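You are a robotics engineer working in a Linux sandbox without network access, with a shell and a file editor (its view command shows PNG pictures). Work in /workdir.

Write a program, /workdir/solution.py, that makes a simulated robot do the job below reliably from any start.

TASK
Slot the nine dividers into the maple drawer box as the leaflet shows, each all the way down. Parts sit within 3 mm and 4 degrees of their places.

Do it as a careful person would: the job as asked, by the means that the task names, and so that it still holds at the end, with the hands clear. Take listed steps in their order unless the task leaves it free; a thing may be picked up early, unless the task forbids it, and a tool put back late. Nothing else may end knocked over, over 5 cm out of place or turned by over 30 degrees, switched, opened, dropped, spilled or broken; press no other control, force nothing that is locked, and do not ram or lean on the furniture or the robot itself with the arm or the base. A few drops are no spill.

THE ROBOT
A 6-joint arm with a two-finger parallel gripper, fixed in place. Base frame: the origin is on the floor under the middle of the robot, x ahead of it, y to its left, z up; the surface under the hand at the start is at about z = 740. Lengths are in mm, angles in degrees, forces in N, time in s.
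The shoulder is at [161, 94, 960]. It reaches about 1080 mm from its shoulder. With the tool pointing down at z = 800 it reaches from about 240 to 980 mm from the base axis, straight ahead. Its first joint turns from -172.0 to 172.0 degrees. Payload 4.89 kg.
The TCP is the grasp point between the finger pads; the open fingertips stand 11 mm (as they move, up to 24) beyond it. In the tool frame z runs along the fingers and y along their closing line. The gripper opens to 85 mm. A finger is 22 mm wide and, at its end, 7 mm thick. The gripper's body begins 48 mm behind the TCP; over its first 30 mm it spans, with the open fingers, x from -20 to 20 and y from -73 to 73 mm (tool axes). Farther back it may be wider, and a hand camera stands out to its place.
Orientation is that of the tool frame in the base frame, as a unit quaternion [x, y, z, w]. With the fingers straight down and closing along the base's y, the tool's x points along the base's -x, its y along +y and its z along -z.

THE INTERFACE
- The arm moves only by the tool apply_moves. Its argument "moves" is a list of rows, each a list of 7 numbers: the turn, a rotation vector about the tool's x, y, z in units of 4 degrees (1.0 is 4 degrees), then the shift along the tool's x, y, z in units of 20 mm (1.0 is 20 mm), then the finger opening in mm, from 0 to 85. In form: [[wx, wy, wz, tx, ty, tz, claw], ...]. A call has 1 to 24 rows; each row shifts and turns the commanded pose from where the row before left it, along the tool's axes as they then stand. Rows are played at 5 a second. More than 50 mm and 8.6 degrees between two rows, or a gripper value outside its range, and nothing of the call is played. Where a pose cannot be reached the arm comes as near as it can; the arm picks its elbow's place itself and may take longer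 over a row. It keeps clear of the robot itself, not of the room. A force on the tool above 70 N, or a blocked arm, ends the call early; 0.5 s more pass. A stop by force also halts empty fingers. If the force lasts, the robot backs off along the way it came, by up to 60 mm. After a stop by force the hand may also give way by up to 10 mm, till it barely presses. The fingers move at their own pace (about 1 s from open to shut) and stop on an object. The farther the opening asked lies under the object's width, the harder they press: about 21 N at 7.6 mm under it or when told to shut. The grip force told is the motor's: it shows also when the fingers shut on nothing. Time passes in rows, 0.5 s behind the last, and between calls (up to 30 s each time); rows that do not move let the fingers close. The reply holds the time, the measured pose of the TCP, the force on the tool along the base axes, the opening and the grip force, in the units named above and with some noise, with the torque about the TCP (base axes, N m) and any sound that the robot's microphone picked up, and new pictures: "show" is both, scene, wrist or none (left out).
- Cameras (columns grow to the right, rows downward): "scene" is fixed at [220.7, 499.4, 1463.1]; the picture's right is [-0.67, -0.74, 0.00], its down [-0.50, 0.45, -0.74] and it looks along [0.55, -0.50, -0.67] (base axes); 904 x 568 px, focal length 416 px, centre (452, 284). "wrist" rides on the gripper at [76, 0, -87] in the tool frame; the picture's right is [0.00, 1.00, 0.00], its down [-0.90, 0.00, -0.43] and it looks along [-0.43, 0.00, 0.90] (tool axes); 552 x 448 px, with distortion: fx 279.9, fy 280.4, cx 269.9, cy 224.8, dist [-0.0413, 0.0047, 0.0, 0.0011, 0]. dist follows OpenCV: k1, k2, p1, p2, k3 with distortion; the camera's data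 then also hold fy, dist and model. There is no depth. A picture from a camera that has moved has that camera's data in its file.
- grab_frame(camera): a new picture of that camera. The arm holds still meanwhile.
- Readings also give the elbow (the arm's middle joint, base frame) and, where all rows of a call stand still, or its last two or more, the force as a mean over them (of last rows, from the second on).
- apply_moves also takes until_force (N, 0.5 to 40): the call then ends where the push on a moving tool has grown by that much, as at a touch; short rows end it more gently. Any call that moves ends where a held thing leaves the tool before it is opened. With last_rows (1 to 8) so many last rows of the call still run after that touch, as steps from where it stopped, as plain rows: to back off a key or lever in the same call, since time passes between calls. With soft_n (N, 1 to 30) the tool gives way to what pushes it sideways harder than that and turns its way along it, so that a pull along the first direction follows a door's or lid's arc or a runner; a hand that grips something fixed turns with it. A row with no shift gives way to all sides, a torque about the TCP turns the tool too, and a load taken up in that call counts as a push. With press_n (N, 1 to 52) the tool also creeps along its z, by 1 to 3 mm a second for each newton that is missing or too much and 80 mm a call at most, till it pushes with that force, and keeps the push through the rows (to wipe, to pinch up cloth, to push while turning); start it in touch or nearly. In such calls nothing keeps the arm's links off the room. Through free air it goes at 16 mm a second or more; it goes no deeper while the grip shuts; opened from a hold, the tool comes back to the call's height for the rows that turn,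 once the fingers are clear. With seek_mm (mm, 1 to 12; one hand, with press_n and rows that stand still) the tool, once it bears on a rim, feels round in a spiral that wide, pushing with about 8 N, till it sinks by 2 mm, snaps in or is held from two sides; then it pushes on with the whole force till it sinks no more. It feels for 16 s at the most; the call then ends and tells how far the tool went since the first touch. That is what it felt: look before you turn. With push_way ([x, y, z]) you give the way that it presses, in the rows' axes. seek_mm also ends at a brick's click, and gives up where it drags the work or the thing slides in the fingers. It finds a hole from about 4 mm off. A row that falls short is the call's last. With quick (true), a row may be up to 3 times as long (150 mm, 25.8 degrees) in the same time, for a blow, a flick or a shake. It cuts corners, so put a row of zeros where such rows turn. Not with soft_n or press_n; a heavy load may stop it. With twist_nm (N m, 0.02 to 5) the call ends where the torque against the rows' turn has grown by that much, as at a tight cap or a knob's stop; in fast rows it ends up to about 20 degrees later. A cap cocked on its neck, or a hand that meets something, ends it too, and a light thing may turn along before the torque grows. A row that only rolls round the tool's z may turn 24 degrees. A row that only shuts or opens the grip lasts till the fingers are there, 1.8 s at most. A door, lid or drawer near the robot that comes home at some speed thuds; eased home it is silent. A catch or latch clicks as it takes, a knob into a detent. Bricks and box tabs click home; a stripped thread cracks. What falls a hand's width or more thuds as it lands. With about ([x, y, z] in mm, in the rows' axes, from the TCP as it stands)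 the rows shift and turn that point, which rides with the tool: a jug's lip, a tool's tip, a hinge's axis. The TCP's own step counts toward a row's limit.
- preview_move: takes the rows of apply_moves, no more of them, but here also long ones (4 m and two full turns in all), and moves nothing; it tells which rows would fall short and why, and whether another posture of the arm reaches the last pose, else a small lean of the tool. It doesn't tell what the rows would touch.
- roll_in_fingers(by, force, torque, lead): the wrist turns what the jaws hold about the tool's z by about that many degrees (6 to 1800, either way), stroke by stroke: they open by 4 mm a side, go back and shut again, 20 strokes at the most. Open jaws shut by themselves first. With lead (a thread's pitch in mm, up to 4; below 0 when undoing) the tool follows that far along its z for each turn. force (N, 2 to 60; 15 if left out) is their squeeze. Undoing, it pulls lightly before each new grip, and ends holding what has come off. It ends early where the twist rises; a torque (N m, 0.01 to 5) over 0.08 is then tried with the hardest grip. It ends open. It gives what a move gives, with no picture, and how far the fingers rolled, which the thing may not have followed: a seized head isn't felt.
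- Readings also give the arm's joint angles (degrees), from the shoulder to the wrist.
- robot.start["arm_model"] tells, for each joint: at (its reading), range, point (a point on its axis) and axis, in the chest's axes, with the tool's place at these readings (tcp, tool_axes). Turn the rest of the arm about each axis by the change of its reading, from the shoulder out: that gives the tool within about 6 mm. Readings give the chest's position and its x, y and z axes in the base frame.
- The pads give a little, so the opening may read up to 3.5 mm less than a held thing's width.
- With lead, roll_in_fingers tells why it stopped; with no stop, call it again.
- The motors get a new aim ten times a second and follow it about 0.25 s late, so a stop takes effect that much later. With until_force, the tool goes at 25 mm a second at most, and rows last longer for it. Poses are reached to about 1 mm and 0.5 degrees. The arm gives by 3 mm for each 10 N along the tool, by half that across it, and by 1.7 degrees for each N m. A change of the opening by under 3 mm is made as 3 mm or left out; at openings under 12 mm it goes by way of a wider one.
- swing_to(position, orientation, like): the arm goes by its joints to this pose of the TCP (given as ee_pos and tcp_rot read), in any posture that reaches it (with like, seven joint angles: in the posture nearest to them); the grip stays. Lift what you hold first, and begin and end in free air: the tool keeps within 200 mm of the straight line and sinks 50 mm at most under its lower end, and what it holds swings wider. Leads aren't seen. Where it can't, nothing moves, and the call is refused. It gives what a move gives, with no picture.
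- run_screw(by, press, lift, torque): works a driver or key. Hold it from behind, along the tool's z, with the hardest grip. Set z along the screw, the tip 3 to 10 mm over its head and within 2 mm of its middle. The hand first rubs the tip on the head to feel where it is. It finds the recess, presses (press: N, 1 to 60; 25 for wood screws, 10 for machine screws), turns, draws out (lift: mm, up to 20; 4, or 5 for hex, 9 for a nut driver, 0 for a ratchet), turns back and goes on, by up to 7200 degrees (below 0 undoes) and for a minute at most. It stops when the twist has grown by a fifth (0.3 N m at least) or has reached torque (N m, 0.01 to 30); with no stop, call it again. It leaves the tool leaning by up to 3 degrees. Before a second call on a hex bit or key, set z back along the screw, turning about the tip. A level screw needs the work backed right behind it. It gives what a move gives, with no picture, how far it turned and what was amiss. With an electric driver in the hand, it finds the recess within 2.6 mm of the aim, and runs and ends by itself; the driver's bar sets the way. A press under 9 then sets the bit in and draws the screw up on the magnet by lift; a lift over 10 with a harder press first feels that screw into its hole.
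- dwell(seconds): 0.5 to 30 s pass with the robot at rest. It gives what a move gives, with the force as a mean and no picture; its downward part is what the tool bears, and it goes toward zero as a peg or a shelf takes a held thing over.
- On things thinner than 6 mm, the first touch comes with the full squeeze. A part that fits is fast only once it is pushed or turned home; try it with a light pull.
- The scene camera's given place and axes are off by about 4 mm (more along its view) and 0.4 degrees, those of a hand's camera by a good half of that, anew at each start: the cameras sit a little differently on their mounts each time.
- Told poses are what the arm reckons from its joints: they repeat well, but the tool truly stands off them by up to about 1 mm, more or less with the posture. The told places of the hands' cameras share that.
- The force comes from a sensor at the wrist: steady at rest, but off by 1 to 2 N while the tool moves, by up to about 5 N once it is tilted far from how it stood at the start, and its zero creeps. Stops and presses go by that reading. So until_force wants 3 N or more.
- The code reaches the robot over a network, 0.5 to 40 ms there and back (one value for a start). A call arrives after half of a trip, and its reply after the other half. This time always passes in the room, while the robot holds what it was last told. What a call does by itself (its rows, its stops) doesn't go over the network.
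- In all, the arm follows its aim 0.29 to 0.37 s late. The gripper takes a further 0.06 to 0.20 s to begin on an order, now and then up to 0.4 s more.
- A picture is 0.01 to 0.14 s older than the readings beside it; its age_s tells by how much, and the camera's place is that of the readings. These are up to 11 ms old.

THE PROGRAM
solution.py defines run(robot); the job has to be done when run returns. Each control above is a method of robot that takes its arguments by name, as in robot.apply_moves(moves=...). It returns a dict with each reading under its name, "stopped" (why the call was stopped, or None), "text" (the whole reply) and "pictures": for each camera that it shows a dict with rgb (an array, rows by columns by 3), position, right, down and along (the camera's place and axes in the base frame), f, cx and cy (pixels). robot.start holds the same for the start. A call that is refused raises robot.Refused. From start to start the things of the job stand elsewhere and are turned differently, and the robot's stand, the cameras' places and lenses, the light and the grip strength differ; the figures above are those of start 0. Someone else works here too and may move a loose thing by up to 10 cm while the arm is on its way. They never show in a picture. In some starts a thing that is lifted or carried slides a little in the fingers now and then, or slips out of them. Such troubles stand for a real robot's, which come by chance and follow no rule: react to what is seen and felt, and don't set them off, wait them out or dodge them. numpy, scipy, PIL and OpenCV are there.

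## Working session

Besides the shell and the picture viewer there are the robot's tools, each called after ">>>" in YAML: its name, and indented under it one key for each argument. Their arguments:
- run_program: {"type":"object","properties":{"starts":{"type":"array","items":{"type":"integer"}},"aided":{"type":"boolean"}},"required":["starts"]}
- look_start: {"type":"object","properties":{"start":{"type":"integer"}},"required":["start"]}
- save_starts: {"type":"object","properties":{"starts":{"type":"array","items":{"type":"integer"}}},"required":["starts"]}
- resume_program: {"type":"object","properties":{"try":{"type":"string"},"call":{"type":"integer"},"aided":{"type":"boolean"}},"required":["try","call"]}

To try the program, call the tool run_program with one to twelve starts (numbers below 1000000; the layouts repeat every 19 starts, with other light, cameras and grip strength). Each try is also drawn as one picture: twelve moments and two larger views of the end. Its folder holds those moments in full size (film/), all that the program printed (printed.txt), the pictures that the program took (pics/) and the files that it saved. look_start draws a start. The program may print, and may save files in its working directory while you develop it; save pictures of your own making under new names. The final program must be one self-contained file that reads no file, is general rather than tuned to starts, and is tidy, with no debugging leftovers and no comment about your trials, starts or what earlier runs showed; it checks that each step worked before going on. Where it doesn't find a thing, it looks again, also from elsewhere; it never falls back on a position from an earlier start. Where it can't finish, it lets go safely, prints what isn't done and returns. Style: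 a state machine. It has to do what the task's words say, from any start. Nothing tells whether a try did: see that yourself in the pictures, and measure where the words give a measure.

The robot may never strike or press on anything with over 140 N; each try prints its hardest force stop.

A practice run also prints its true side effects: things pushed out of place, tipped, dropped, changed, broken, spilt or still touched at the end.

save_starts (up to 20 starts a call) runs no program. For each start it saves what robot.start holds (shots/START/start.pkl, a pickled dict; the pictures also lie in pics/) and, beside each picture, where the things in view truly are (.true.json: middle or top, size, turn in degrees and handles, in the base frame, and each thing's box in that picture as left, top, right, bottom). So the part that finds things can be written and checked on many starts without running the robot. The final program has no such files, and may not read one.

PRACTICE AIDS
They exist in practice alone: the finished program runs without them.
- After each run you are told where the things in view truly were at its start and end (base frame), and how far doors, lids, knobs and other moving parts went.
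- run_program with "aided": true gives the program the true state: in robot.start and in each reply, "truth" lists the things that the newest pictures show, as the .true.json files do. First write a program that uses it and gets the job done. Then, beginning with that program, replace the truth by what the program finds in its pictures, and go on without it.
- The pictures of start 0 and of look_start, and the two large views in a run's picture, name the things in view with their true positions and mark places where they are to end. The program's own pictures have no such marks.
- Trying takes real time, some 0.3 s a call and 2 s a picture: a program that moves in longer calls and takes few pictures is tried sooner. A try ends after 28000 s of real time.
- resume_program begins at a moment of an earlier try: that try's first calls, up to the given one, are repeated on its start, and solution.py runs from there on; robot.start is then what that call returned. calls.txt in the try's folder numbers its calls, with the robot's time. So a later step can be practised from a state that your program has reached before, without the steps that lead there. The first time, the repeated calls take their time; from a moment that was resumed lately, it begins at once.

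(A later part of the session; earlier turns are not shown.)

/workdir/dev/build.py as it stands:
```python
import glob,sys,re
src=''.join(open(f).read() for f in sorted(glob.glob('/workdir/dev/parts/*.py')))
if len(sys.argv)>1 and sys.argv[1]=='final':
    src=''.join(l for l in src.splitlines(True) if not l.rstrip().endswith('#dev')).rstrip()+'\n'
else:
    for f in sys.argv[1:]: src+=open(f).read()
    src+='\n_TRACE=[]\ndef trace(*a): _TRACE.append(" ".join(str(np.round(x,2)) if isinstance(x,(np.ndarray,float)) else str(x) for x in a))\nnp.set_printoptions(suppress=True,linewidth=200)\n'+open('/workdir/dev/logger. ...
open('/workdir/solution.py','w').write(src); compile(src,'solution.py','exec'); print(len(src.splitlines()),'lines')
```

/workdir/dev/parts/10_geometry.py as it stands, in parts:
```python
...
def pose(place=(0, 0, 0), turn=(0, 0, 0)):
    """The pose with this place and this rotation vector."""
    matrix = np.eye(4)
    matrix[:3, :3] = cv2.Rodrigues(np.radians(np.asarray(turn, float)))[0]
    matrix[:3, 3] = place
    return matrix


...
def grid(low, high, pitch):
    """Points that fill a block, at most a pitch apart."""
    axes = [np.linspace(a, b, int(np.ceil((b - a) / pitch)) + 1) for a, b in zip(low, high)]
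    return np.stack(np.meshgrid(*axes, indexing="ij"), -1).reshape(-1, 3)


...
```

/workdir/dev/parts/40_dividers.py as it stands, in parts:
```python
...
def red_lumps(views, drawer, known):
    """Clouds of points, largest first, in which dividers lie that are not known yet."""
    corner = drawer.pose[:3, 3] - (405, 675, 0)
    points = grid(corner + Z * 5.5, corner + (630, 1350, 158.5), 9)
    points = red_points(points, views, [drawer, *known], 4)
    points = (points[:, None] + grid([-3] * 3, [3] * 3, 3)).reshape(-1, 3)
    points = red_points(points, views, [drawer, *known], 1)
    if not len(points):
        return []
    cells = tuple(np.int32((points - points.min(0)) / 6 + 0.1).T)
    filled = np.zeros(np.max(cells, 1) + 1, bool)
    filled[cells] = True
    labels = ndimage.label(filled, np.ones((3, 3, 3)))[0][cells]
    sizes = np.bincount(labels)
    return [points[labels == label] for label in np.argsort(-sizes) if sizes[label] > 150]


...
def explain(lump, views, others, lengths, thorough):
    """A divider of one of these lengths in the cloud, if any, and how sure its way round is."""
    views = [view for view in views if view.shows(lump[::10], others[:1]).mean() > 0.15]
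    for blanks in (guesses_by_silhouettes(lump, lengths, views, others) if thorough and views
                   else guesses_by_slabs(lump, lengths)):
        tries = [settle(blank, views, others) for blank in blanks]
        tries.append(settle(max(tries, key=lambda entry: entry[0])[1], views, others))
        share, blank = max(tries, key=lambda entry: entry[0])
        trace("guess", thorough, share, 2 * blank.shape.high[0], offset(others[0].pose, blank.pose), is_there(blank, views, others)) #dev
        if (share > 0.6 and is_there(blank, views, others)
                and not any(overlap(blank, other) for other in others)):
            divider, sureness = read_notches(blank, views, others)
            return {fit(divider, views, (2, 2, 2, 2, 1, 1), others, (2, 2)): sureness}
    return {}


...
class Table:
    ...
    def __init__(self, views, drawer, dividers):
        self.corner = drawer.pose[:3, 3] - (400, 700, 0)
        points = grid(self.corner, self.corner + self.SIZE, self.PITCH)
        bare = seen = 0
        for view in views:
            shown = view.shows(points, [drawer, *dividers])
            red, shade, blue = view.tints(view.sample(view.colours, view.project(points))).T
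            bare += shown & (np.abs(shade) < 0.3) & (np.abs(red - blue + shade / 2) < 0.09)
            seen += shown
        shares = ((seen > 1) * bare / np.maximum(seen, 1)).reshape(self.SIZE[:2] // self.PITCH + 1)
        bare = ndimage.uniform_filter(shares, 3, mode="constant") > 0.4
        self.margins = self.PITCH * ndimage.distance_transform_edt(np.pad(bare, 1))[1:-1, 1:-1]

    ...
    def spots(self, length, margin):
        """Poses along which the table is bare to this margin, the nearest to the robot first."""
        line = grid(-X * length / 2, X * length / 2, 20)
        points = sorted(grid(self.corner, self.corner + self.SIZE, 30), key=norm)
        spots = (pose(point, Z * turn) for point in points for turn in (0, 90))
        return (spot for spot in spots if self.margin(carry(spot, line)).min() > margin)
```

```bash
cd /workdir; cat dev/x_drop.py dev/logger.py dev/lib.py; cat dev/t31.py dev/t11.py dev/f30.sh; cat /tmp/args; ls; ls dev
```

```text
# ---- development only: dividers are let fall on purpose
DROP_P, DROP_MAX, DROP_PHASES = 0.45, 4, dict(lift=0.2, carry=0.65, align=0.15)
_drop = dict(rng=None, plan={}, at=None, n=0)
_play, _advance, _bear = Arm.play, Job.advance, Job.bear
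def _play2(self, way, look=False, **guard):
    share, _drop['at'] = _drop['at'], None
    if share is None: return _play(self, way, look, **guard)
    k = min(int((len(way) - 1) * share) + 1, len(way) - 1)
    if k > 20: _play(self, way[:k - 10]); way, k = way[k - 10:], 10
    poses = [self.aim, *way[:k + 2]]
    rows = [[*s[3:] / 4, *s[:3] / 20, 0 if i < k else self.width + 8] for i, s in enumerate(offset(a, b) for a, b in zip(poses, poses[1:]))]
    self.note(self.robot.apply_moves(moves=np.array(rows).tolist())); self.aim = self.pose
    self.rest(self.width + 3); self.rest(0); self.halted = True
    return False
def _advance2(self, state):
    if _drop['rng'] is None:
        rng = _drop['rng'] = np.random.default_rng(int(self.robot.start['pictures']['scene']['rgb'].sum()) % 100000)
        steps = [s for s in range(9) if rng.random() < DROP_P] or [int(rng.integers(9))]
        for s in rng.permutation(steps)[:DROP_MAX]:
            _drop['plan'][int(s)] = str(rng.choice(list(DROP_PHASES), p=list(DROP_PHASES.values()))), rng.uniform(0.1, 1)
        print('drops', {s: (p, round(f, 2)) for s, (p, f) in sorted(_drop['plan'].items())})
    _drop['state'], _drop['n'] = state, 0
    entry = _drop['plan'].get(len(self.seated))
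    if entry and entry[0] == 'align' and state is State.ALIGN:
        _drop['at'] = entry[1]; del _drop['plan'][len(self.seated)]; print('LET FALL at align', len(self.seated))
    return _advance(self, state)
def _bear2(self, tool, course=None):
    entry = _drop['plan'].get(len(self.seated))
    if entry and _drop['state'] is State.CARRY and self.transfer.purpose is Purpose.SEAT and entry[0] == ('carry' if course else 'lift'):
        _drop['at'] = entry[1]; del _drop['plan'][len(self.seated)]
    return _bear(self, tool, course)
Arm.play, Job.advance, Job.bear = _play2, _advance2, _bear2


# ---- development only
import pickle as _pickle, traceback as _tb
def truth_of(reply, thing):
    ts=[t for t in reply.get('truth',[]) if 'divider' in t['name'] and t['size'][0]==2*thing.shape.high[0]]
    if not ts: return ''
    t=min(ts,key=lambda t:norm(t['centre']-thing.pose[:3,3])); rise=abs(thing.pose[2,0])*t['size'][0]
    return f"| err {np.round(thing.pose[:3,3]-t['centre'],1)} rise {rise:.0f}/{t['foot_top_z'][1]-t['foot_top_z'][0]-56:.0f} yaw {t['yaw']} tilt {t['tilt']}"
_run = run
_n = [0]; _init, _find = View.__init__, find_dividers
def _init2(self, *a): _init(self, *a); self.n = _n[0]
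def _find2(views, drawer, known, *a):
    with open('surveys.pkl', 'ab') as f: _pickle.dump(dict(views=[(v.n, v.pose) for v in views], drawer=drawer.pose, known=[(k.kind, k.pose) for k in known]), f)
    return _find(views, drawer, known, *a)
View.__init__, find_dividers = _init2, _find2
class _Logged:
    def __init__(self, robot):
        self._r = robot; self.start = robot.start; self.Refused = robot.Refused; self.file = open('log.pkl', 'wb'); _pickle.dump(('start', {}, robot.start), self.file)
    def __getattr__(self, name):
        def call(**kw):
            r = getattr(self._r, name)(**kw); _pickle.dump((name, kw, r), self.file); _n[0] += 1; return r
        return call
def run(robot):
    r = _Logged(robot)
    try: _run(r)
    except Exception: print('CRASH', _tb.format_exc())
    print('cpu',round(__import__('time').process_time()),'MB',__import__('resource').getrusage(0).ru_maxrss//1024)
    r.file.close()
    open('trace.txt', 'w').write('\n'.join(_TRACE))
import glob,sys,pickle,json,time
sys.path.insert(0,'/workdir/dev')
for _f in sorted(glob.glob('/workdir/dev/parts/*.py')): exec(compile(open(_f).read(),_f,'exec'))
np.set_printoptions(precision=2,suppress=True,linewidth=170)
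from mont import mont
def bgr(p): return np.ascontiguousarray(p['rgb'][:,:,::-1])
def truth_box(tr):
    m=[t for t in tr if t['name'].startswith('maple')]
    if not m:
        t=[t for t in tr if t['name'].startswith('full')][0]; return pose([t['centre'][0]+35,t['centre'][1]-290,740])
    t=m[0]
    return pose([t['centre'][0],t['centre'][1]+28,740])
def draw(view,things,s=2,reach=2,others=(),by_outline=False):
    im=cv2.resize(np.clip(view.colours[:,:,::-1],0,255).astype(np.uint8),None,fx=s,fy=s,interpolation=cv2.INTER_CUBIC)
    for t in things:
        sc=view.scan(t,reach,[o for o in list(things)+list(others) if o is not t],by_outline)
        px=(view.project(sc.points)+.5)*s-.5
        for p,e,f in zip(px,sc.misses,sc.found): cv2.circle(im,(int(round(p[0])),int(round(p[1]))),1 if s>1 else 0,(255,0,0) if not f else (0,255,0) if abs(e)<.8 else (0,0,255),-1)
    return im

VERB=[False]
def trace(*a):
    if VERB[0]: print(*[np.round(x,2) if isinstance(x,(np.ndarray,float)) else x for x in a])
def views_of(L):
    return [View(r['pictures']['wrist'],r['grip_width']) for n,k,r in L[1:] if 'wrist' in r.get('pictures',{})]
def true_pose(t):
    return pose(t['centre'],[0,0,t['yaw']])

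def load(run):
    f=open((run if run.startswith('runs') else 'runs/'+run)+'/log.pkl','rb'); L=[]
    while True:
        try: x=pickle.load(f)
        except EOFError: return L
        if isinstance(x,list): return x
        L.append(x)

def pickles(path):
    f=open(path,'rb')
    while True:
        try: yield pickle.load(f)
        except EOFError: return
def survey(run,k,L=None):
    """views, drawer, known, truth of the k-th survey of a run"""
    L=L or load(run); S=list(pickles('runs/'+run+'/surveys.pkl'))[k]; views=[]; truth={}
    for n,p in S['views']:
        r=L[n][2]; v=View(r['pictures']['wrist'],r['grip_width']); v.pose=p; v.n=n; views.append(v)
        for t in r.get('truth',[]):
            if 'divider' in t['name'] and all(norm(np.subtract(t['centre'],c))>3 for c in truth): truth[tuple(t['centre'])]=t
    return views,Thing(DRAWER,S['drawer']),[Thing(SHAPES[a],p,a) for a,p in S['known']],list(truth.values())
"""t31 run:k ... : plan the righting of the fallen dividers of a survey"""
from lib import *
from t11 import REL,R,tell
for a in sys.argv[1:]:
    run,k=a.split(':'); L=load(run); views,dr,known,truth=survey(run,int(k),L); r=R(); r.start=L[0][2]; arm=Arm(r)
    found,lumps=find_dividers(views,dr,known); table=Table(views,dr,list(found)); L=views=None
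    stands=[Thing(SHAPES[a],dr.pose@pose((x,y,33),Z*t),a) for a,x,y,t in REL]
    for d in found:
        if not is_upright(d):
            t0=time.time(); P=Planner(arm,table,dr,known+[o for o in found if o is not d],stands,[])
            T=P.righting(d,[k for k,s in enumerate(LEAFLET) if s[0]==d.kind][-1])
            print(a,d.kind,offset(dr.pose,d.pose).round(),'up',d.pose[2,:3],tell(P,T),T and ('hold',offset(np.eye(4),T.hold).round(),'tool z',T.pick[:3,2],'goal',offset(dr.pose,T.goal).round()),'way',P.ways_out(d)[0],round(time.time()-t0),'s','' if T else P.dragging(d),flush=True)
from lib import *
class R: pass
REL=[('first long',-173,0,90),('second long',-209,0,-90),('full',-35,290,0),('medium',-35,390,0),('medium',-35,340,0),('short',45,-410,0),('short',45,-355,0),('short',-105,-410,0),('short',-105,-355,0)]
def world(k):
    r=R(); r.start=pickle.load(open(f'shots/{k}/start.pkl','rb')); arm=Arm(r)
    tr=json.load(open(glob.glob(f'shots/{k}/pics/*scene.true.json')[0])); tr=tr if isinstance(tr,list) else tr['things']
    B=truth_box(tr); dr=Thing(DRAWER,B)
    return arm,dr,[Thing(SHAPES[a],B@pose((x,y,33),Z*t),a) for a,x,y,t in REL]
_T=[]
def table_at(dr):
    if not _T:
        v,d,_,_=survey('017_start302',0); _T.append(Table(v,d,[Thing(SHAPES[a],d.pose@pose((x,y,33),Z*t),a) for a,x,y,t in REL]))
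    _T[0].corner=dr.pose[:3,3]-(400,700,0); return _T[0]
def tell(P,T):
    if T is None: return 'NONE'
    a,b=T.over(T.pick),T.over(T.goal@T.hold); c=P.course(T,a,b); h=T.hold
    return f"{T.purpose.name[:3]}{h[0,3]:.0f}/{np.degrees(np.arcsin(h[0,2])):.0f}/b{28-h[2,3]:.0f}/{c[0]:.0f},{c[1]}/{T.level:.0f}/r{min(P.arm.room(a),P.arm.room(b)):.0f}"
if __name__=='__main__':
  for k in map(int,sys.argv[1:]) if len(sys.argv)>1 else range(19):
    arm,dr,loose=world(k); table=table_at(dr); stands=list(loose); seated=[]; out=[]; t0=time.time()
    for step in range(9):
        d=loose.pop(0); P=Planner(arm,table,dr,loose+seated,stands,[]); T=P.seating(d,step)
        if T is None:
            T=P.righting(d,step); out.append(tell(P,T)+'>')
            if T: T=P.seating(d.at(T.goal),step)
        out.append(tell(P,T)); seated.append(d.at(seats(dr,step)[0]))
    print(k,dr.pose[:2,3],*out,round(time.time()-t0,1))
export OMP_NUM_THREADS=1 OPENBLAS_NUM_THREADS=1; python3 dev/t30.py '017*' '016_start211' > v/a.txt 2>&1 &
python3 dev/t30.py '016_start20*' '014*' > v/b.txt 2>&1; wait; cat v/a.txt v/b.txt | grep -E "MISSING|FALSE|Error| 0 14 views.*\(" | sed 's/array//g; s/np.float[0-9]*//g; s/  */ /g' | cut -c1-170; cat v/a.txt v/b.txt | wc -l
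018_start401:10
018_start403:7
018_start407:5
018_start408:12
018_start412:15
dev
pics
runs
shots
solution.py
start0
v
aided_hack.py
build.py
calls.py
col.pkl
f30.sh
geo.py
held_013_start0.pkl
held_013_start12.pkl
held_013_start17.pkl
held_013_start18.pkl
held_013_start5.pkl
held_013_start6.pkl
held_013_start9.pkl
held_014_start13.pkl
held_014_start17.pkl
held_014_start18.pkl
held_014_start5.pkl
held_015_start101.pkl
held_015_start103.pkl
held_015_start106.pkl
held_015_start109.pkl
held_016_start204.pkl
held_016_start208.pkl
held_016_start210.pkl
held_016_start211.pkl
hov.pkl
hov2.pkl
lib.py
logger.py
mont.py
parts
parts_v017
parts_v1
r1.py
replay.py
show.py
t1.py
t10.py
t11.py
t12.py
t13.py
t14.py
t15.py
t16.py
t17.py
t18.py
t19.py
t2.py
t20.py
t21.py
t22.py
t23.py
t24.py
t25.py
t26.py
t27.py
t28.py
t29.py
t3.py
t30.py
t31.py
t32.py
t33.py
t4.py
t5.py
t6.py
t7.py
t8.py
t9.py
tr.py
u.py
x_drop.py
x_survey.py
```

```bash
cd /workdir; export OMP_NUM_THREADS=1 OPENBLAS_NUM_THREADS=1
python3 - <<'E'
import re
p='dev/parts/40_dividers.py'; s=open(p).read()
s=s.replace("points = grid(self.corner, self.corner + self.SIZE, self.PITCH)","points = self.corner + grid((0, 0, 0), self.SIZE, self.PITCH)")
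s=s.replace("points = sorted(grid(self.corner, self.corner + self.SIZE, 30), key=norm)","points = sorted(self.corner + grid((0, 0, 0), self.SIZE, 30), key=norm)")
s=s.replace("""    corner = drawer.pose[:3, 3] - (405, 675, 0)
    points = grid(corner + Z * 5.5, corner + (630, 1350, 158.5), 9)
""","""    points = drawer.pose[:3, 3] + grid((-405, -675, 5.5), (225, 675, 158.5), 9)
""")
open(p,'w').write(s)
E
(python3 dev/t11.py > v/t11.txt 2>&1 &) ; timeout 560 python3 dev/t31.py $(cat /tmp/args) 017_start310:3 016_start209:8 2>&1 | sed 's/array//g; s/  */ /g'; cat v/t11.txt
```

```text
018_start401:10 short [ 3. -283. 7. 99. -1. -1.] up [ 0. 0.99 -0.16] NONE None way [-0. -0.16 0.99] 2 s None
018_start403:7 medium [ 55. 300. 15. 89. 11. -1.] up [-0.13 0.99 -0. ] NONE None way [0. 0. 1.] 3 s Nudge(tool=([[ -1. , 0. , 0. , 878.94],
 [ 0. , 1. , 0. , 359.39],
 [ 0. , 0. , -1. , 783.56],
 [ 0. , 0. , 0. , 1. ]]), force=4, depth=4, shift=([17.68, 17.68, 0. ]))
018_start407:5 medium [-63. 264. 23. 111. 2. 3.] up [ 0.02 0.93 -0.36] NONE None way [0. 0. 1.] 10 s Nudge(tool=([[ -1. , 0. , 0. , 822.28],
 [ 0. , 1. , 0. , 373.33],
 [ 0. , 0. , -1. , 788.34],
 [ 0. , 0. , 0. , 1. ]]), force=4, depth=4, shift=([-17.68, 17.68, 0. ]))
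018_start408:12 short [-171. 42. 3. 70. 68. 68.] up [-0. 1. 0.] NONE None way [0. 0. 1.] 2 s Nudge(tool=([[ -1. , 0. , 0. , 613.93],
 [ 0. , 1. , 0. , 202.15],
 [ 0. , 0. , -1. , 769.66],
 [ 0. , 0. , 0. , 1. ]]), force=4, depth=4, shift=([-49.5, 49.5, 0. ]))
018_start412:15 short [-88. -69. 44. -41. -83. 41.] up [ 0.61 -0.79 0.01] NONE None way [0. 0. 1.] 2 s Nudge(tool=([[ -1. , 0. , 0. , 596.59],
 [ 0. , 1. , 0. , 38.8 ],
 [ 0. , 0. , -1. , 809.71],
 [ 0. , 0. , 0. , 1. ]]), force=4, depth=4, shift=([ 0.16, 22. , 0. ]))
017_start310:3 short [ -11. -215. 81. -137. -17. 45.] up [-0.47 -0.6 -0.64] LAY-40/0/b28/-38,0/94/r20 ('hold', ([-40., -13., 0., 0., 127., 127.]), 'tool z', ([ 0.02, -0.8 , -0.6 ]), 'goal', ([ -50., -238., 101., -90., -0., -0.])) way [0. 0. 1.] 2 s 
016_start209:8 short [ 4. -180. 46. -40. 84. -40.] up [-0.63 -0.78 -0. ] LAY-50/30/b28/-90,0/118/r52 ('hold', ([-50., -14., 0., -88., 24., -24.]), 'tool z', ([-0. , 0.16, -0.99]), 'goal', ([ -50., -246., 101., 0., 127., -127.])) way [0. 0. 1.] 2 s 
```

```bash
cd /workdir; sleep 100; cat v/t11.txt; ps aux | grep t11 | head -3
```

```text
0 [735. 110.] SEA-3/0/b10/0,0/118/r49 SEA-9/0/b10/180,0/118/r44 SEA-78/0/b10/0,0/94/r70 SEA-42/0/b10/0,0/94/r64 SEA42/0/b10/-180,0/94/r19 SEA0/0/b10/0,0/118/r62 SEA0/0/b10/0,0/118/r63 SEA0/0/b10/180,0/118/r35 SEA0/0/b10/180,0/118/r31 3.1
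1 [835.  10.] SEA-3/0/b10/0,0/118/r63 SEA-9/0/b10/180,0/118/r51 SEA-78/0/b10/0,0/94/r72 SEA-42/0/b10/0,0/94/r57 SEA42/0/b10/-180,0/94/r10 SEA3/7/b10/0,0/118/r19 SEA-3/0/b10/0,0/118/r19 SEA0/0/b10/180,0/118/r36 SEA0/0/b10/180,0/118/r32 2.5
2 [785. 160.] SEA-3/0/b10/0,0/118/r58 SEA-9/0/b10/180,0/118/r53 SEA-78/0/b10/0,0/94/r68 SEA-42/0/b10/0,0/94/r42 SEA42/0/b10/-180,0/94/r21 SEA0/0/b10/0,0/118/r54 SEA0/0/b10/0,0/118/r58 SEA0/0/b10/180,0/118/r29 SEA0/0/b10/180,0/118/r24 1.2
3 [685. 160.] SEA-3/0/b10/0,0/118/r43 SEA-9/0/b10/180,0/118/r39 SEA-78/0/b10/0,0/94/r66 SEA-42/0/b10/0,0/94/r60 SEA42/0/b10/-180,0/94/r24 SEA0/0/b10/0,0/118/r57 SEA0/0/b10/0,0/118/r54 SEA0/0/b10/180,0/118/r34 SEA0/0/b10/180,0/118/r30 1.2
4 [835.  60.] SEA-3/0/b10/0,0/118/r64 SEA-9/0/b10/180,0/118/r51 SEA-78/0/b10/0,0/94/r71 SEA-42/0/b10/0,0/94/r49 SEA42/0/b10/-180,0/94/r13 SEA-6/0/b10/0,0/118/r20 SEA0/0/b10/0,0/118/r31 SEA0/0/b10/180,0/118/r33 SEA0/0/b10/180,0/118/r29 1.8
5 [785. 110.] SEA-3/0/b10/0,0/118/r56 SEA-6/0/b10/180,0/118/r51 SEA-78/0/b10/0,0/94/r72 SEA-42/0/b10/0,0/94/r53 SEA42/0/b10/-180,0/94/r18 SEA0/0/b10/0,0/118/r48 SEA0/0/b10/0,0/118/r54 SEA0/0/b10/180,0/118/r32 SEA0/0/b10/180,0/118/r28 1.3
6 [785. 110.] SEA-3/0/b10/0,0/118/r56 SEA-9/0/b10/180,0/118/r51 SEA-78/0/b10/0,0/94/r72 SEA-42/0/b10/0,0/94/r53 SEA42/0/b10/-180,0/94/r18 SEA0/0/b10/0,0/118/r48 SEA0/0/b10/0,0/118/r54 SEA0/0/b10/180,0/118/r32 SEA0/0/b10/180,0/118/r28 1.3
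7 [785. 110.] SEA-3/0/b10/0,0/118/r56 SEA-9/0/b10/180,0/118/r51 SEA-78/0/b10/0,0/94/r72 SEA-42/0/b10/0,0/94/r53 SEA42/0/b10/-180,0/94/r18 SEA0/0/b10/0,0/118/r48 SEA0/0/b10/0,0/118/r54 SEA0/0/b10/180,0/118/r32 SEA0/0/b10/180,0/118/r28 1.3
8 [885. 110.] SEA-3/0/b10/0,0/118/r59 SEA-9/0/b10/180,0/118/r30 SEA-78/0/b10/0,0/94/r53 SEA-30/7/b10/0,0/94/r27 SEA51/14/b10/-180,0/94/r11 SEA0/7/b10/0,0/118/r16 SEA12/7/b10/0,0/118/r21 SEA-9/-7/b10/180,0/118/r19 SEA-12/-7/b10/180,0/118/r23 8.0
9 [785. 160.] SEA-3/0/b10/0,0/118/r58 SEA-6/0/b10/180,0/118/r53 SEA-78/0/b10/0,0/94/r68 SEA-42/0/b10/0,0/94/r42 SEA42/0/b10/-180,0/94/r21 SEA0/0/b10/0,0/118/r54 SEA0/0/b10/0,0/118/r58 SEA0/0/b10/180,0/118/r29 SEA0/0/b10/180,0/118/r24 1.3
10 [685. 110.] SEA-3/0/b10/0,0/118/r41 SEA-9/0/b10/180,0/118/r37 SEA-78/0/b10/0,0/94/r62 SEA-42/0/b10/0,0/94/r57 SEA42/0/b10/-180,0/94/r21 SEA0/0/b10/0,0/118/r55 SEA0/0/b10/0,0/118/r54 SEA0/0/b10/180,0/118/r38 SEA0/0/b10/180,0/118/r34 1.3
11 [685. 110.] SEA-3/0/b10/0,0/118/r41 SEA-9/0/b10/180,0/118/r37 SEA-78/0/b10/0,0/94/r62 SEA-42/0/b10/0,0/94/r57 SEA42/0/b10/-180,0/94/r21 SEA0/0/b10/0,0/118/r55 SEA0/0/b10/0,0/118/r54 SEA0/0/b10/180,0/118/r38 SEA0/0/b10/180,0/118/r34 1.2
12 [735. 160.] SEA-3/0/b10/0,0/118/r51 SEA-9/0/b10/180,0/118/r46 SEA-78/0/b10/0,0/94/r72 SEA-42/0/b10/0,0/94/r55 SEA42/0/b10/-180,0/94/r22 SEA0/0/b10/0,0/118/r65 SEA0/0/b10/0,0/118/r63 SEA0/0/b10/180,0/118/r31 SEA0/0/b10/180,0/118/r27 1.2
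13 [685. 110.] SEA0/0/b10/0,0/118/r41 SEA-9/0/b10/180,0/118/r37 SEA-78/0/b10/0,0/94/r62 SEA-42/0/b10/0,0/94/r57 SEA42/0/b10/-180,0/94/r21 SEA0/0/b10/0,0/118/r55 SEA0/0/b10/0,0/118/r54 SEA0/0/b10/180,0/118/r38 SEA0/0/b10/180,0/118/r34 1.2
14 [735.  60.] SEA-3/0/b10/0,0/118/r47 SEA-9/0/b10/180,0/118/r42 SEA-78/0/b10/0,0/94/r67 SEA-42/0/b10/0,0/94/r63 SEA42/0/b10/-180,0/94/r16 SEA0/0/b10/0,0/118/r56 SEA0/0/b10/0,0/118/r62 SEA0/0/b10/180,0/118/r38 SEA0/0/b10/180,0/118/r34 1.4
15 [785.  60.] SEA-3/0/b10/0,0/118/r55 SEA-9/0/b10/180,0/118/r50 SEA-78/0/b10/0,0/94/r72 SEA-42/0/b10/0,0/94/r61 SEA42/0/b10/-180,0/94/r14 SEA0/0/b10/0,0/118/r42 SEA0/0/b10/0,0/118/r49 SEA0/0/b10/180,0/118/r35 SEA0/0/b10/180,0/118/r32 1.4
16 [685. 110.] SEA-3/0/b10/0,0/118/r41 SEA-9/0/b10/180,0/118/r37 SEA-78/0/b10/0,0/94/r62 SEA-42/0/b10/0,0/94/r57 SEA42/0/b10/-180,0/94/r21 SEA0/0/b10/0,0/118/r55 SEA0/0/b10/0,0/118/r54 SEA0/0/b10/180,0/118/r38 SEA0/0/b10/180,0/118/r34 1.3
17 [885.  60.] SEA-3/0/b10/0,0/118/r60 SEA-6/0/b10/180,0/118/r32 SEA-78/0/b10/0,0/94/r60 SEA-42/0/b10/0,0/94/r33 SEA-33/0/b10/-180,0/94/r9 SEA12/14/b10/0,0/118/r15 SEA0/7/b10/0,0/118/r18 SEA-12/-7/b10/180,0/118/r22 SEA-12/-7/b10/180,0/118/r24 7.3
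18 [885. 160.] SEA-3/0/b10/0,0/118/r57 SEA-9/0/b10/180,0/118/r26 SEA-78/0/b10/0,0/94/r45 SEA-30/14/b10/0,0/94/r23 STA-60/0/b10/0,0/118/r21> SEA54/14/b10/180,0/118/r23 SEA12/7/b10/0,0/118/r20 SEA-6/0/b10/0,0/118/r20 SEA0/-7/b10/180,0/118/r20 SEA-12/-7/b10/180,0/118/r20 28.0
agent     9451  0.0  0.0   4320  2604 ?        S    16:13   0:00 grep t11
```

```bash
cd /workdir; export OMP_NUM_THREADS=1 OPENBLAS_NUM_THREADS=1; cat dev/t30.py; sed -i "s/'017\*' '016_start211'/'017*' '016_start211' '018_start402'/" dev/f30.sh; timeout 570 bash dev/f30.sh
```

```text
"""t30 [run:k ...] : rerun surveys; count found, compare with truth where there is one"""
from lib import *
import os
args=[a for a in sys.argv[1:] if a!='-v']; VERB[0]='-v' in sys.argv
todo=[]
for a in args or sorted(os.path.basename(os.path.dirname(p)) for p in glob.glob('runs/*/surveys.pkl')):
    if ':' in a: todo.append((a.split(':')[0],int(a.split(':')[1])))
    else:
        for p in sorted(glob.glob(f'runs/{a}/surveys.pkl')):
            run=p.split('/')[1]; todo+=[(run,k) for k in range(len(list(pickles(p))))]
last=None
for run,k in todo:
    if run!=last: L=None; L=load(run); last=run
    views=None; views,dr,known,truth=survey(run,k,L); t0=time.time()
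    found,lumps=find_dividers(views,dr,known); O=dr.pose[:3,3]
    odd=[(d.kind,offset(dr.pose,d.pose).round(),round(found[d],1)) for d in found if not is_upright(d) or found[d]<0.8]
    false=[(d.kind,offset(dr.pose,d.pose).round()) for d in found if truth and all(norm(d.pose[:3,3]-t['centre'])>4 for t in truth)]
    print(run,k,len(views),'views',len(known),'+',len(found),'OK' if len(known)+len(found)==9 else 'MISSING',round(time.time()-t0),'s',odd or '',('FALSE',false) if false else '',[(len(l),(l.mean(0)-O).round()) for l in lumps] or '',flush=True)
```

```bash
cd /workdir; pgrep -fa t30; wc -l v/a.txt v/b.txt; cat v/a.txt v/b.txt | grep -E "MISSING|FALSE|Error| 0 14 views.*\(" | sed 's/array//g; s/np.float[0-9]*//g; s/  */ /g' | cut -c1-170; tail -n2 v/a.txt v/b.txt
```

```text
  54 v/a.txt
  43 v/b.txt
  97 total
017_start308 0 14 views 0 + 9 OK 12 s [('short', ([ 45., -355., 33., -0., 0., 0.]), (0.7))] 
016_start211 0 14 views 0 + 9 OK 11 s [('medium', ([-35., 340., 33., 0., -0., -0.]), (0.5))] 
018_start402 6 18 views 1 + 5 MISSING 44 s [(28109, ([-15., 301., 67.])), (663, ([ 9., 235., 33.]))]
018_start402 7 14 views 1 + 8 OK 7 s [('second long', ([ 65., 292., 85., -179., 1., 4.]), (3.6))] ('FALSE', [('medium', ([-33., 338., 34., -6., -0., 0.]))]) 
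018_start402 8 18 views 1 + 4 MISSING 27 s [(32527, ([-20., 315., 63.])), (655, ([ 8., 235., 35.]))]
016_start207 0 14 views 0 + 9 OK 11 s [('first long', ([-173., 0., 34., -0., -0., 90.]), (0.6)), ('short', ([ 45., -410., 34., -0., 0., -0.]), (0.7))] 
016_start207 5 26 views 3 + 5 MISSING 16 s [(1514, ([-87., 60., 43.])), (1336, ([-0., 60., 40.])), (162, ([-21., 314., 10.]))]
016_start207 6 14 views 3 + 5 MISSING 13 s [('short', ([ 45., -410., 33., -0., 0., -0.]), (0.6))] [(1783, ([-85., 60., 44.])), (1686, ([-3., 60., 42.]))]
016_start208 8 14 views 1 + 8 OK 8 s ('FALSE', [('second long', ([39., 1., 40., -5., -7., 90.]))]) 
016_start209 11 50 views 8 + 0 MISSING 13 s [(5102, ([ 3., -179., 35.])), (235, ([ -90., -399., 10.])), (201, ([-21., 316., 10.]))]
016_start209 13 50 views 8 + 0 MISSING 13 s [(5064, ([ 3., -179., 35.])), (223, ([-21., 313., 11.])), (156, ([ -89., -398., 11.]))]
==> v/a.txt <==
018_start402 8 18 views 1 + 4 MISSING 27 s   [(32527, array([-20., 315.,  63.])), (655, array([  8., 235.,  35.]))]
018_start402 9 14 views 1 + 8 OK 6 s [('second long', array([  65.,  292.,   85., -179.,    1.,    4.]), np.float32(3.7))]  

==> v/b.txt <==
014_start13 5 18 views 4 + 5 OK 4 s [('medium', array([ -2., 326.,  23., -89.,  19.,   1.]), np.float32(2.5))]  
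014_start13 6 14 views 4 + 5 OK 3 s   
```

```bash
cd /workdir; export OMP_NUM_THREADS=1 OPENBLAS_NUM_THREADS=1; grep 402 v/a.txt | sed 's/array//g; s/np.float[0-9]*//g; s/  */ /g' | cut -c1-200; cat dev/t28.py; python3 dev/t30.py 018_start402:8 -v | sed 's/  */ /g' | cut -c1-150
```

```text
018_start402 0 14 views 0 + 9 OK 7 s 
018_start402 1 14 views 1 + 8 OK 9 s [('second long', ([-66., -31., 75., 90., 4., 4.]), (3.8))] 
018_start402 2 18 views 1 + 8 OK 7 s [('second long', ([-66., -31., 75., 89., 3., 4.]), (3.6))] 
018_start402 3 14 views 1 + 8 OK 8 s [('second long', ([-66., -31., 75., 90., 4., 4.]), (3.8))] 
018_start402 4 18 views 1 + 8 OK 6 s [('second long', ([-66., -31., 75., 89., 3., 4.]), (3.6))] 
018_start402 5 14 views 1 + 8 OK 8 s [('second long', ([ 65., 292., 85., -179., 1., 4.]), (3.7))] 
018_start402 6 18 views 1 + 5 MISSING 44 s [(28109, ([-15., 301., 67.])), (663, ([ 9., 235., 33.]))]
018_start402 7 14 views 1 + 8 OK 7 s [('second long', ([ 65., 292., 85., -179., 1., 4.]), (3.6))] ('FALSE', [('medium', ([-33., 338., 34., -6., -0., 0.]))]) 
018_start402 8 18 views 1 + 4 MISSING 27 s [(32527, ([-20., 315., 63.])), (655, ([ 8., 235., 35.]))]
018_start402 9 14 views 1 + 8 OK 6 s [('second long', ([ 65., 292., 85., -179., 1., 4.]), (3.7))] 
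"""t28 run k : rerun the k-th survey; list found, missed; picture of the views round the missed one"""
from lib import *
views,dr,known,truth=survey(sys.argv[1],int(sys.argv[2])); t0=time.time()
found,lumps=find_dividers(views,dr,known); O=dr.pose[:3,3]
print(len(views),'views',len(known),'known',round(time.time()-t0),'s')
for t in truth:
    ds=[d for d in [*known,*found] if norm(d.pose[:3,3]-t['centre'])<4]
    if not ds or t['tilt']>3:
        print('FOUND' if ds else 'MISSED',t['name'],np.array(t['centre'])-O,t['yaw'],t['tilt'],np.array(t['foot_top_z'])-740,[(d.kind,offset(dr.pose,d.pose),found.get(d)) for d in ds])
        c=np.array(t['centre'],float)
for d in found:
    if all(norm(d.pose[:3,3]-t['centre'])>4 for t in truth): print('FALSE',d.kind,offset(dr.pose,d.pose))
print([(len(l),(l.mean(0)-O).round()) for l in lumps])
ims=[]
for v in views:
    if v.shows(c[None])[0]:
        im=draw(v,list(found),1,2,[dr,*known]); u=v.project(c); h=int(90*280/norm(v.eye-c))
        for l in lumps:
            if norm(l.mean(0)-c)<150 and len(sys.argv)>3:
                for q in v.project(l[::7]): cv2.circle(im,(int(q[0]),int(q[1])),0,(255,255,0),-1)
        im=cv2.resize(cv2.getRectSubPix(im,(2*h,2*h),tuple(map(float,u))),(260,260),interpolation=cv2.INTER_CUBIC); cv2.putText(im,str(v.n),(3,14),0,.5,(0,0,255),1); ims.append(im)
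cv2.imwrite('v/t.png',mont(ims[-12:],6))
guess False 0.6 446.0 [ 64.56 292.11 85.04 -179.38 0.55 4.17] True
guess False 0.57 250.0 [ -33.31 292.63 89.42 -179.82 0.6 4.28] False
guess False 0.58 446.0 [ 64.5 292.13 85.09 0.45 2.6 -0.34] True
guess False 0.57 250.0 [-33.39 292.71 89.61 0.31 2.95 -0.43] False
guess False 0.34 446.0 [ 76.95 290.52 83.58 177.81 3.74 -5.02] False
guess False 0.51 250.0 [ 102.47 291.96 83.4 -179.46 0.4 3.65] False
guess False 0.73 97.0 [ 45.13 -411.2 33.59 179.18 -0.59 -0.44] True
guess False 0.75 97.0 [-105.09 -356.29 33.25 0.19 -179.89 1.01] True
guess False 0.79 97.0 [-105.02 -411.31 33.7 178.92 -0.21 0.39] True
guess False 0.42 181.0 [-10.12 241.89 31.41 5.23 -5.1 178.56] False
guess False 0.41 97.0 [ -3.69 239.54 28.34 2.04 10.01 -179.35] False
guess False 0.58 446.0 [ 64.55 292.11 85.07 -0.53 -177.4 -0.76] True
guess False 0.58 250.0 [ -33.31 292.71 89.58 -0.61 -177.03 -0.54] False
guess False 0.59 446.0 [ 64.51 292.15 85.15 0.51 2.7 -0.36] True
guess False 0.58 250.0 [-33.38 292.74 89.31 0.15 2.82 -0.31] False
guess False 0.45 446.0 [ 61.98 292.54 86.89 -179.45 1.28 5.4 ] True
guess False 0.51 250.0 [ 96.4 292.03 83.42 -179.31 0.39 3.84] False
guess False 0.77 97.0 [ 44.95 -355.96 33.24 -0.03 -179.98 -0.1 ] True
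guess True 0.52 446.0 [ 3.68 292.44 87.81 4.07 -0.62 179.65] False
guess True 0.41 446.0 [-102.98 292.04 87.53 1.07 -1.27 179.99] False
guess True 0.57 250.0 [-33.39 292.64 89.46 4.39 -0.43 179.56] False
guess True 0.3 446.0 [-62.03 264.8 6.97 15.62 -53.45 37.79] False
guess True 0.26 446.0 [ -56.07 276.42 26.14 67.65 7.97 -135.96] False
guess True 0.35 181.0 [ -25.11 282.71 48.95 66.27 6.98 -149.18] False
guess True 0.52 446.0 [-16.5 292.61 88.64 3.92 -0.4 179.6 ] False
guess True 0.53 446.0 [ -25.31 292.6 89.18 -179.55 0.43 4.17] False
guess True 0.45 250.0 [ -5.33 293.24 86.62 2.01 -0.07 179.08] False
guess True 0.27 446.0 [ -69.81 275.93 29.55 64.05 14.35 -134.28] False
guess True 0.32 181.0 [-15.06 290.69 77.72 -19.39 145.36 6.08] False
guess True 0.26 446.0 [ -46.4 272.13 25.43 67.02 23.19 -119.46] False
018_start402 8 18 views 1 + 4 MISSING 35 s [(32527, array([-20., 315., 63.])), (655, array([ 8., 235., 35.]))]
```

```bash
cd /workdir; export OMP_NUM_THREADS=1 OPENBLAS_NUM_THREADS=1; sed -i 's/if (share > 0.6 and is_there(blank, views, others)/if (share > 0.55 and is_there(blank, views, others)/' dev/parts/40_dividers.py; sed -i 's/^DROP_P, DROP_MAX, DROP_PHASES = .*/DROP_P, DROP_MAX, DROP_PHASES = 0.3, 3, dict(lift=0.2, carry=0.65, align=0.15)/' dev/x_drop.py; python3 dev/build.py dev/x_drop.py; python3 -m pyflakes solution.py 2>&1 | head; df -h /workdir | tail -1; du -sh runs
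```

```text
1960 lines
python3.13: No module named pyflakes
/dev/vda        252G   11G   71G  14% /
8.7G	runs
```

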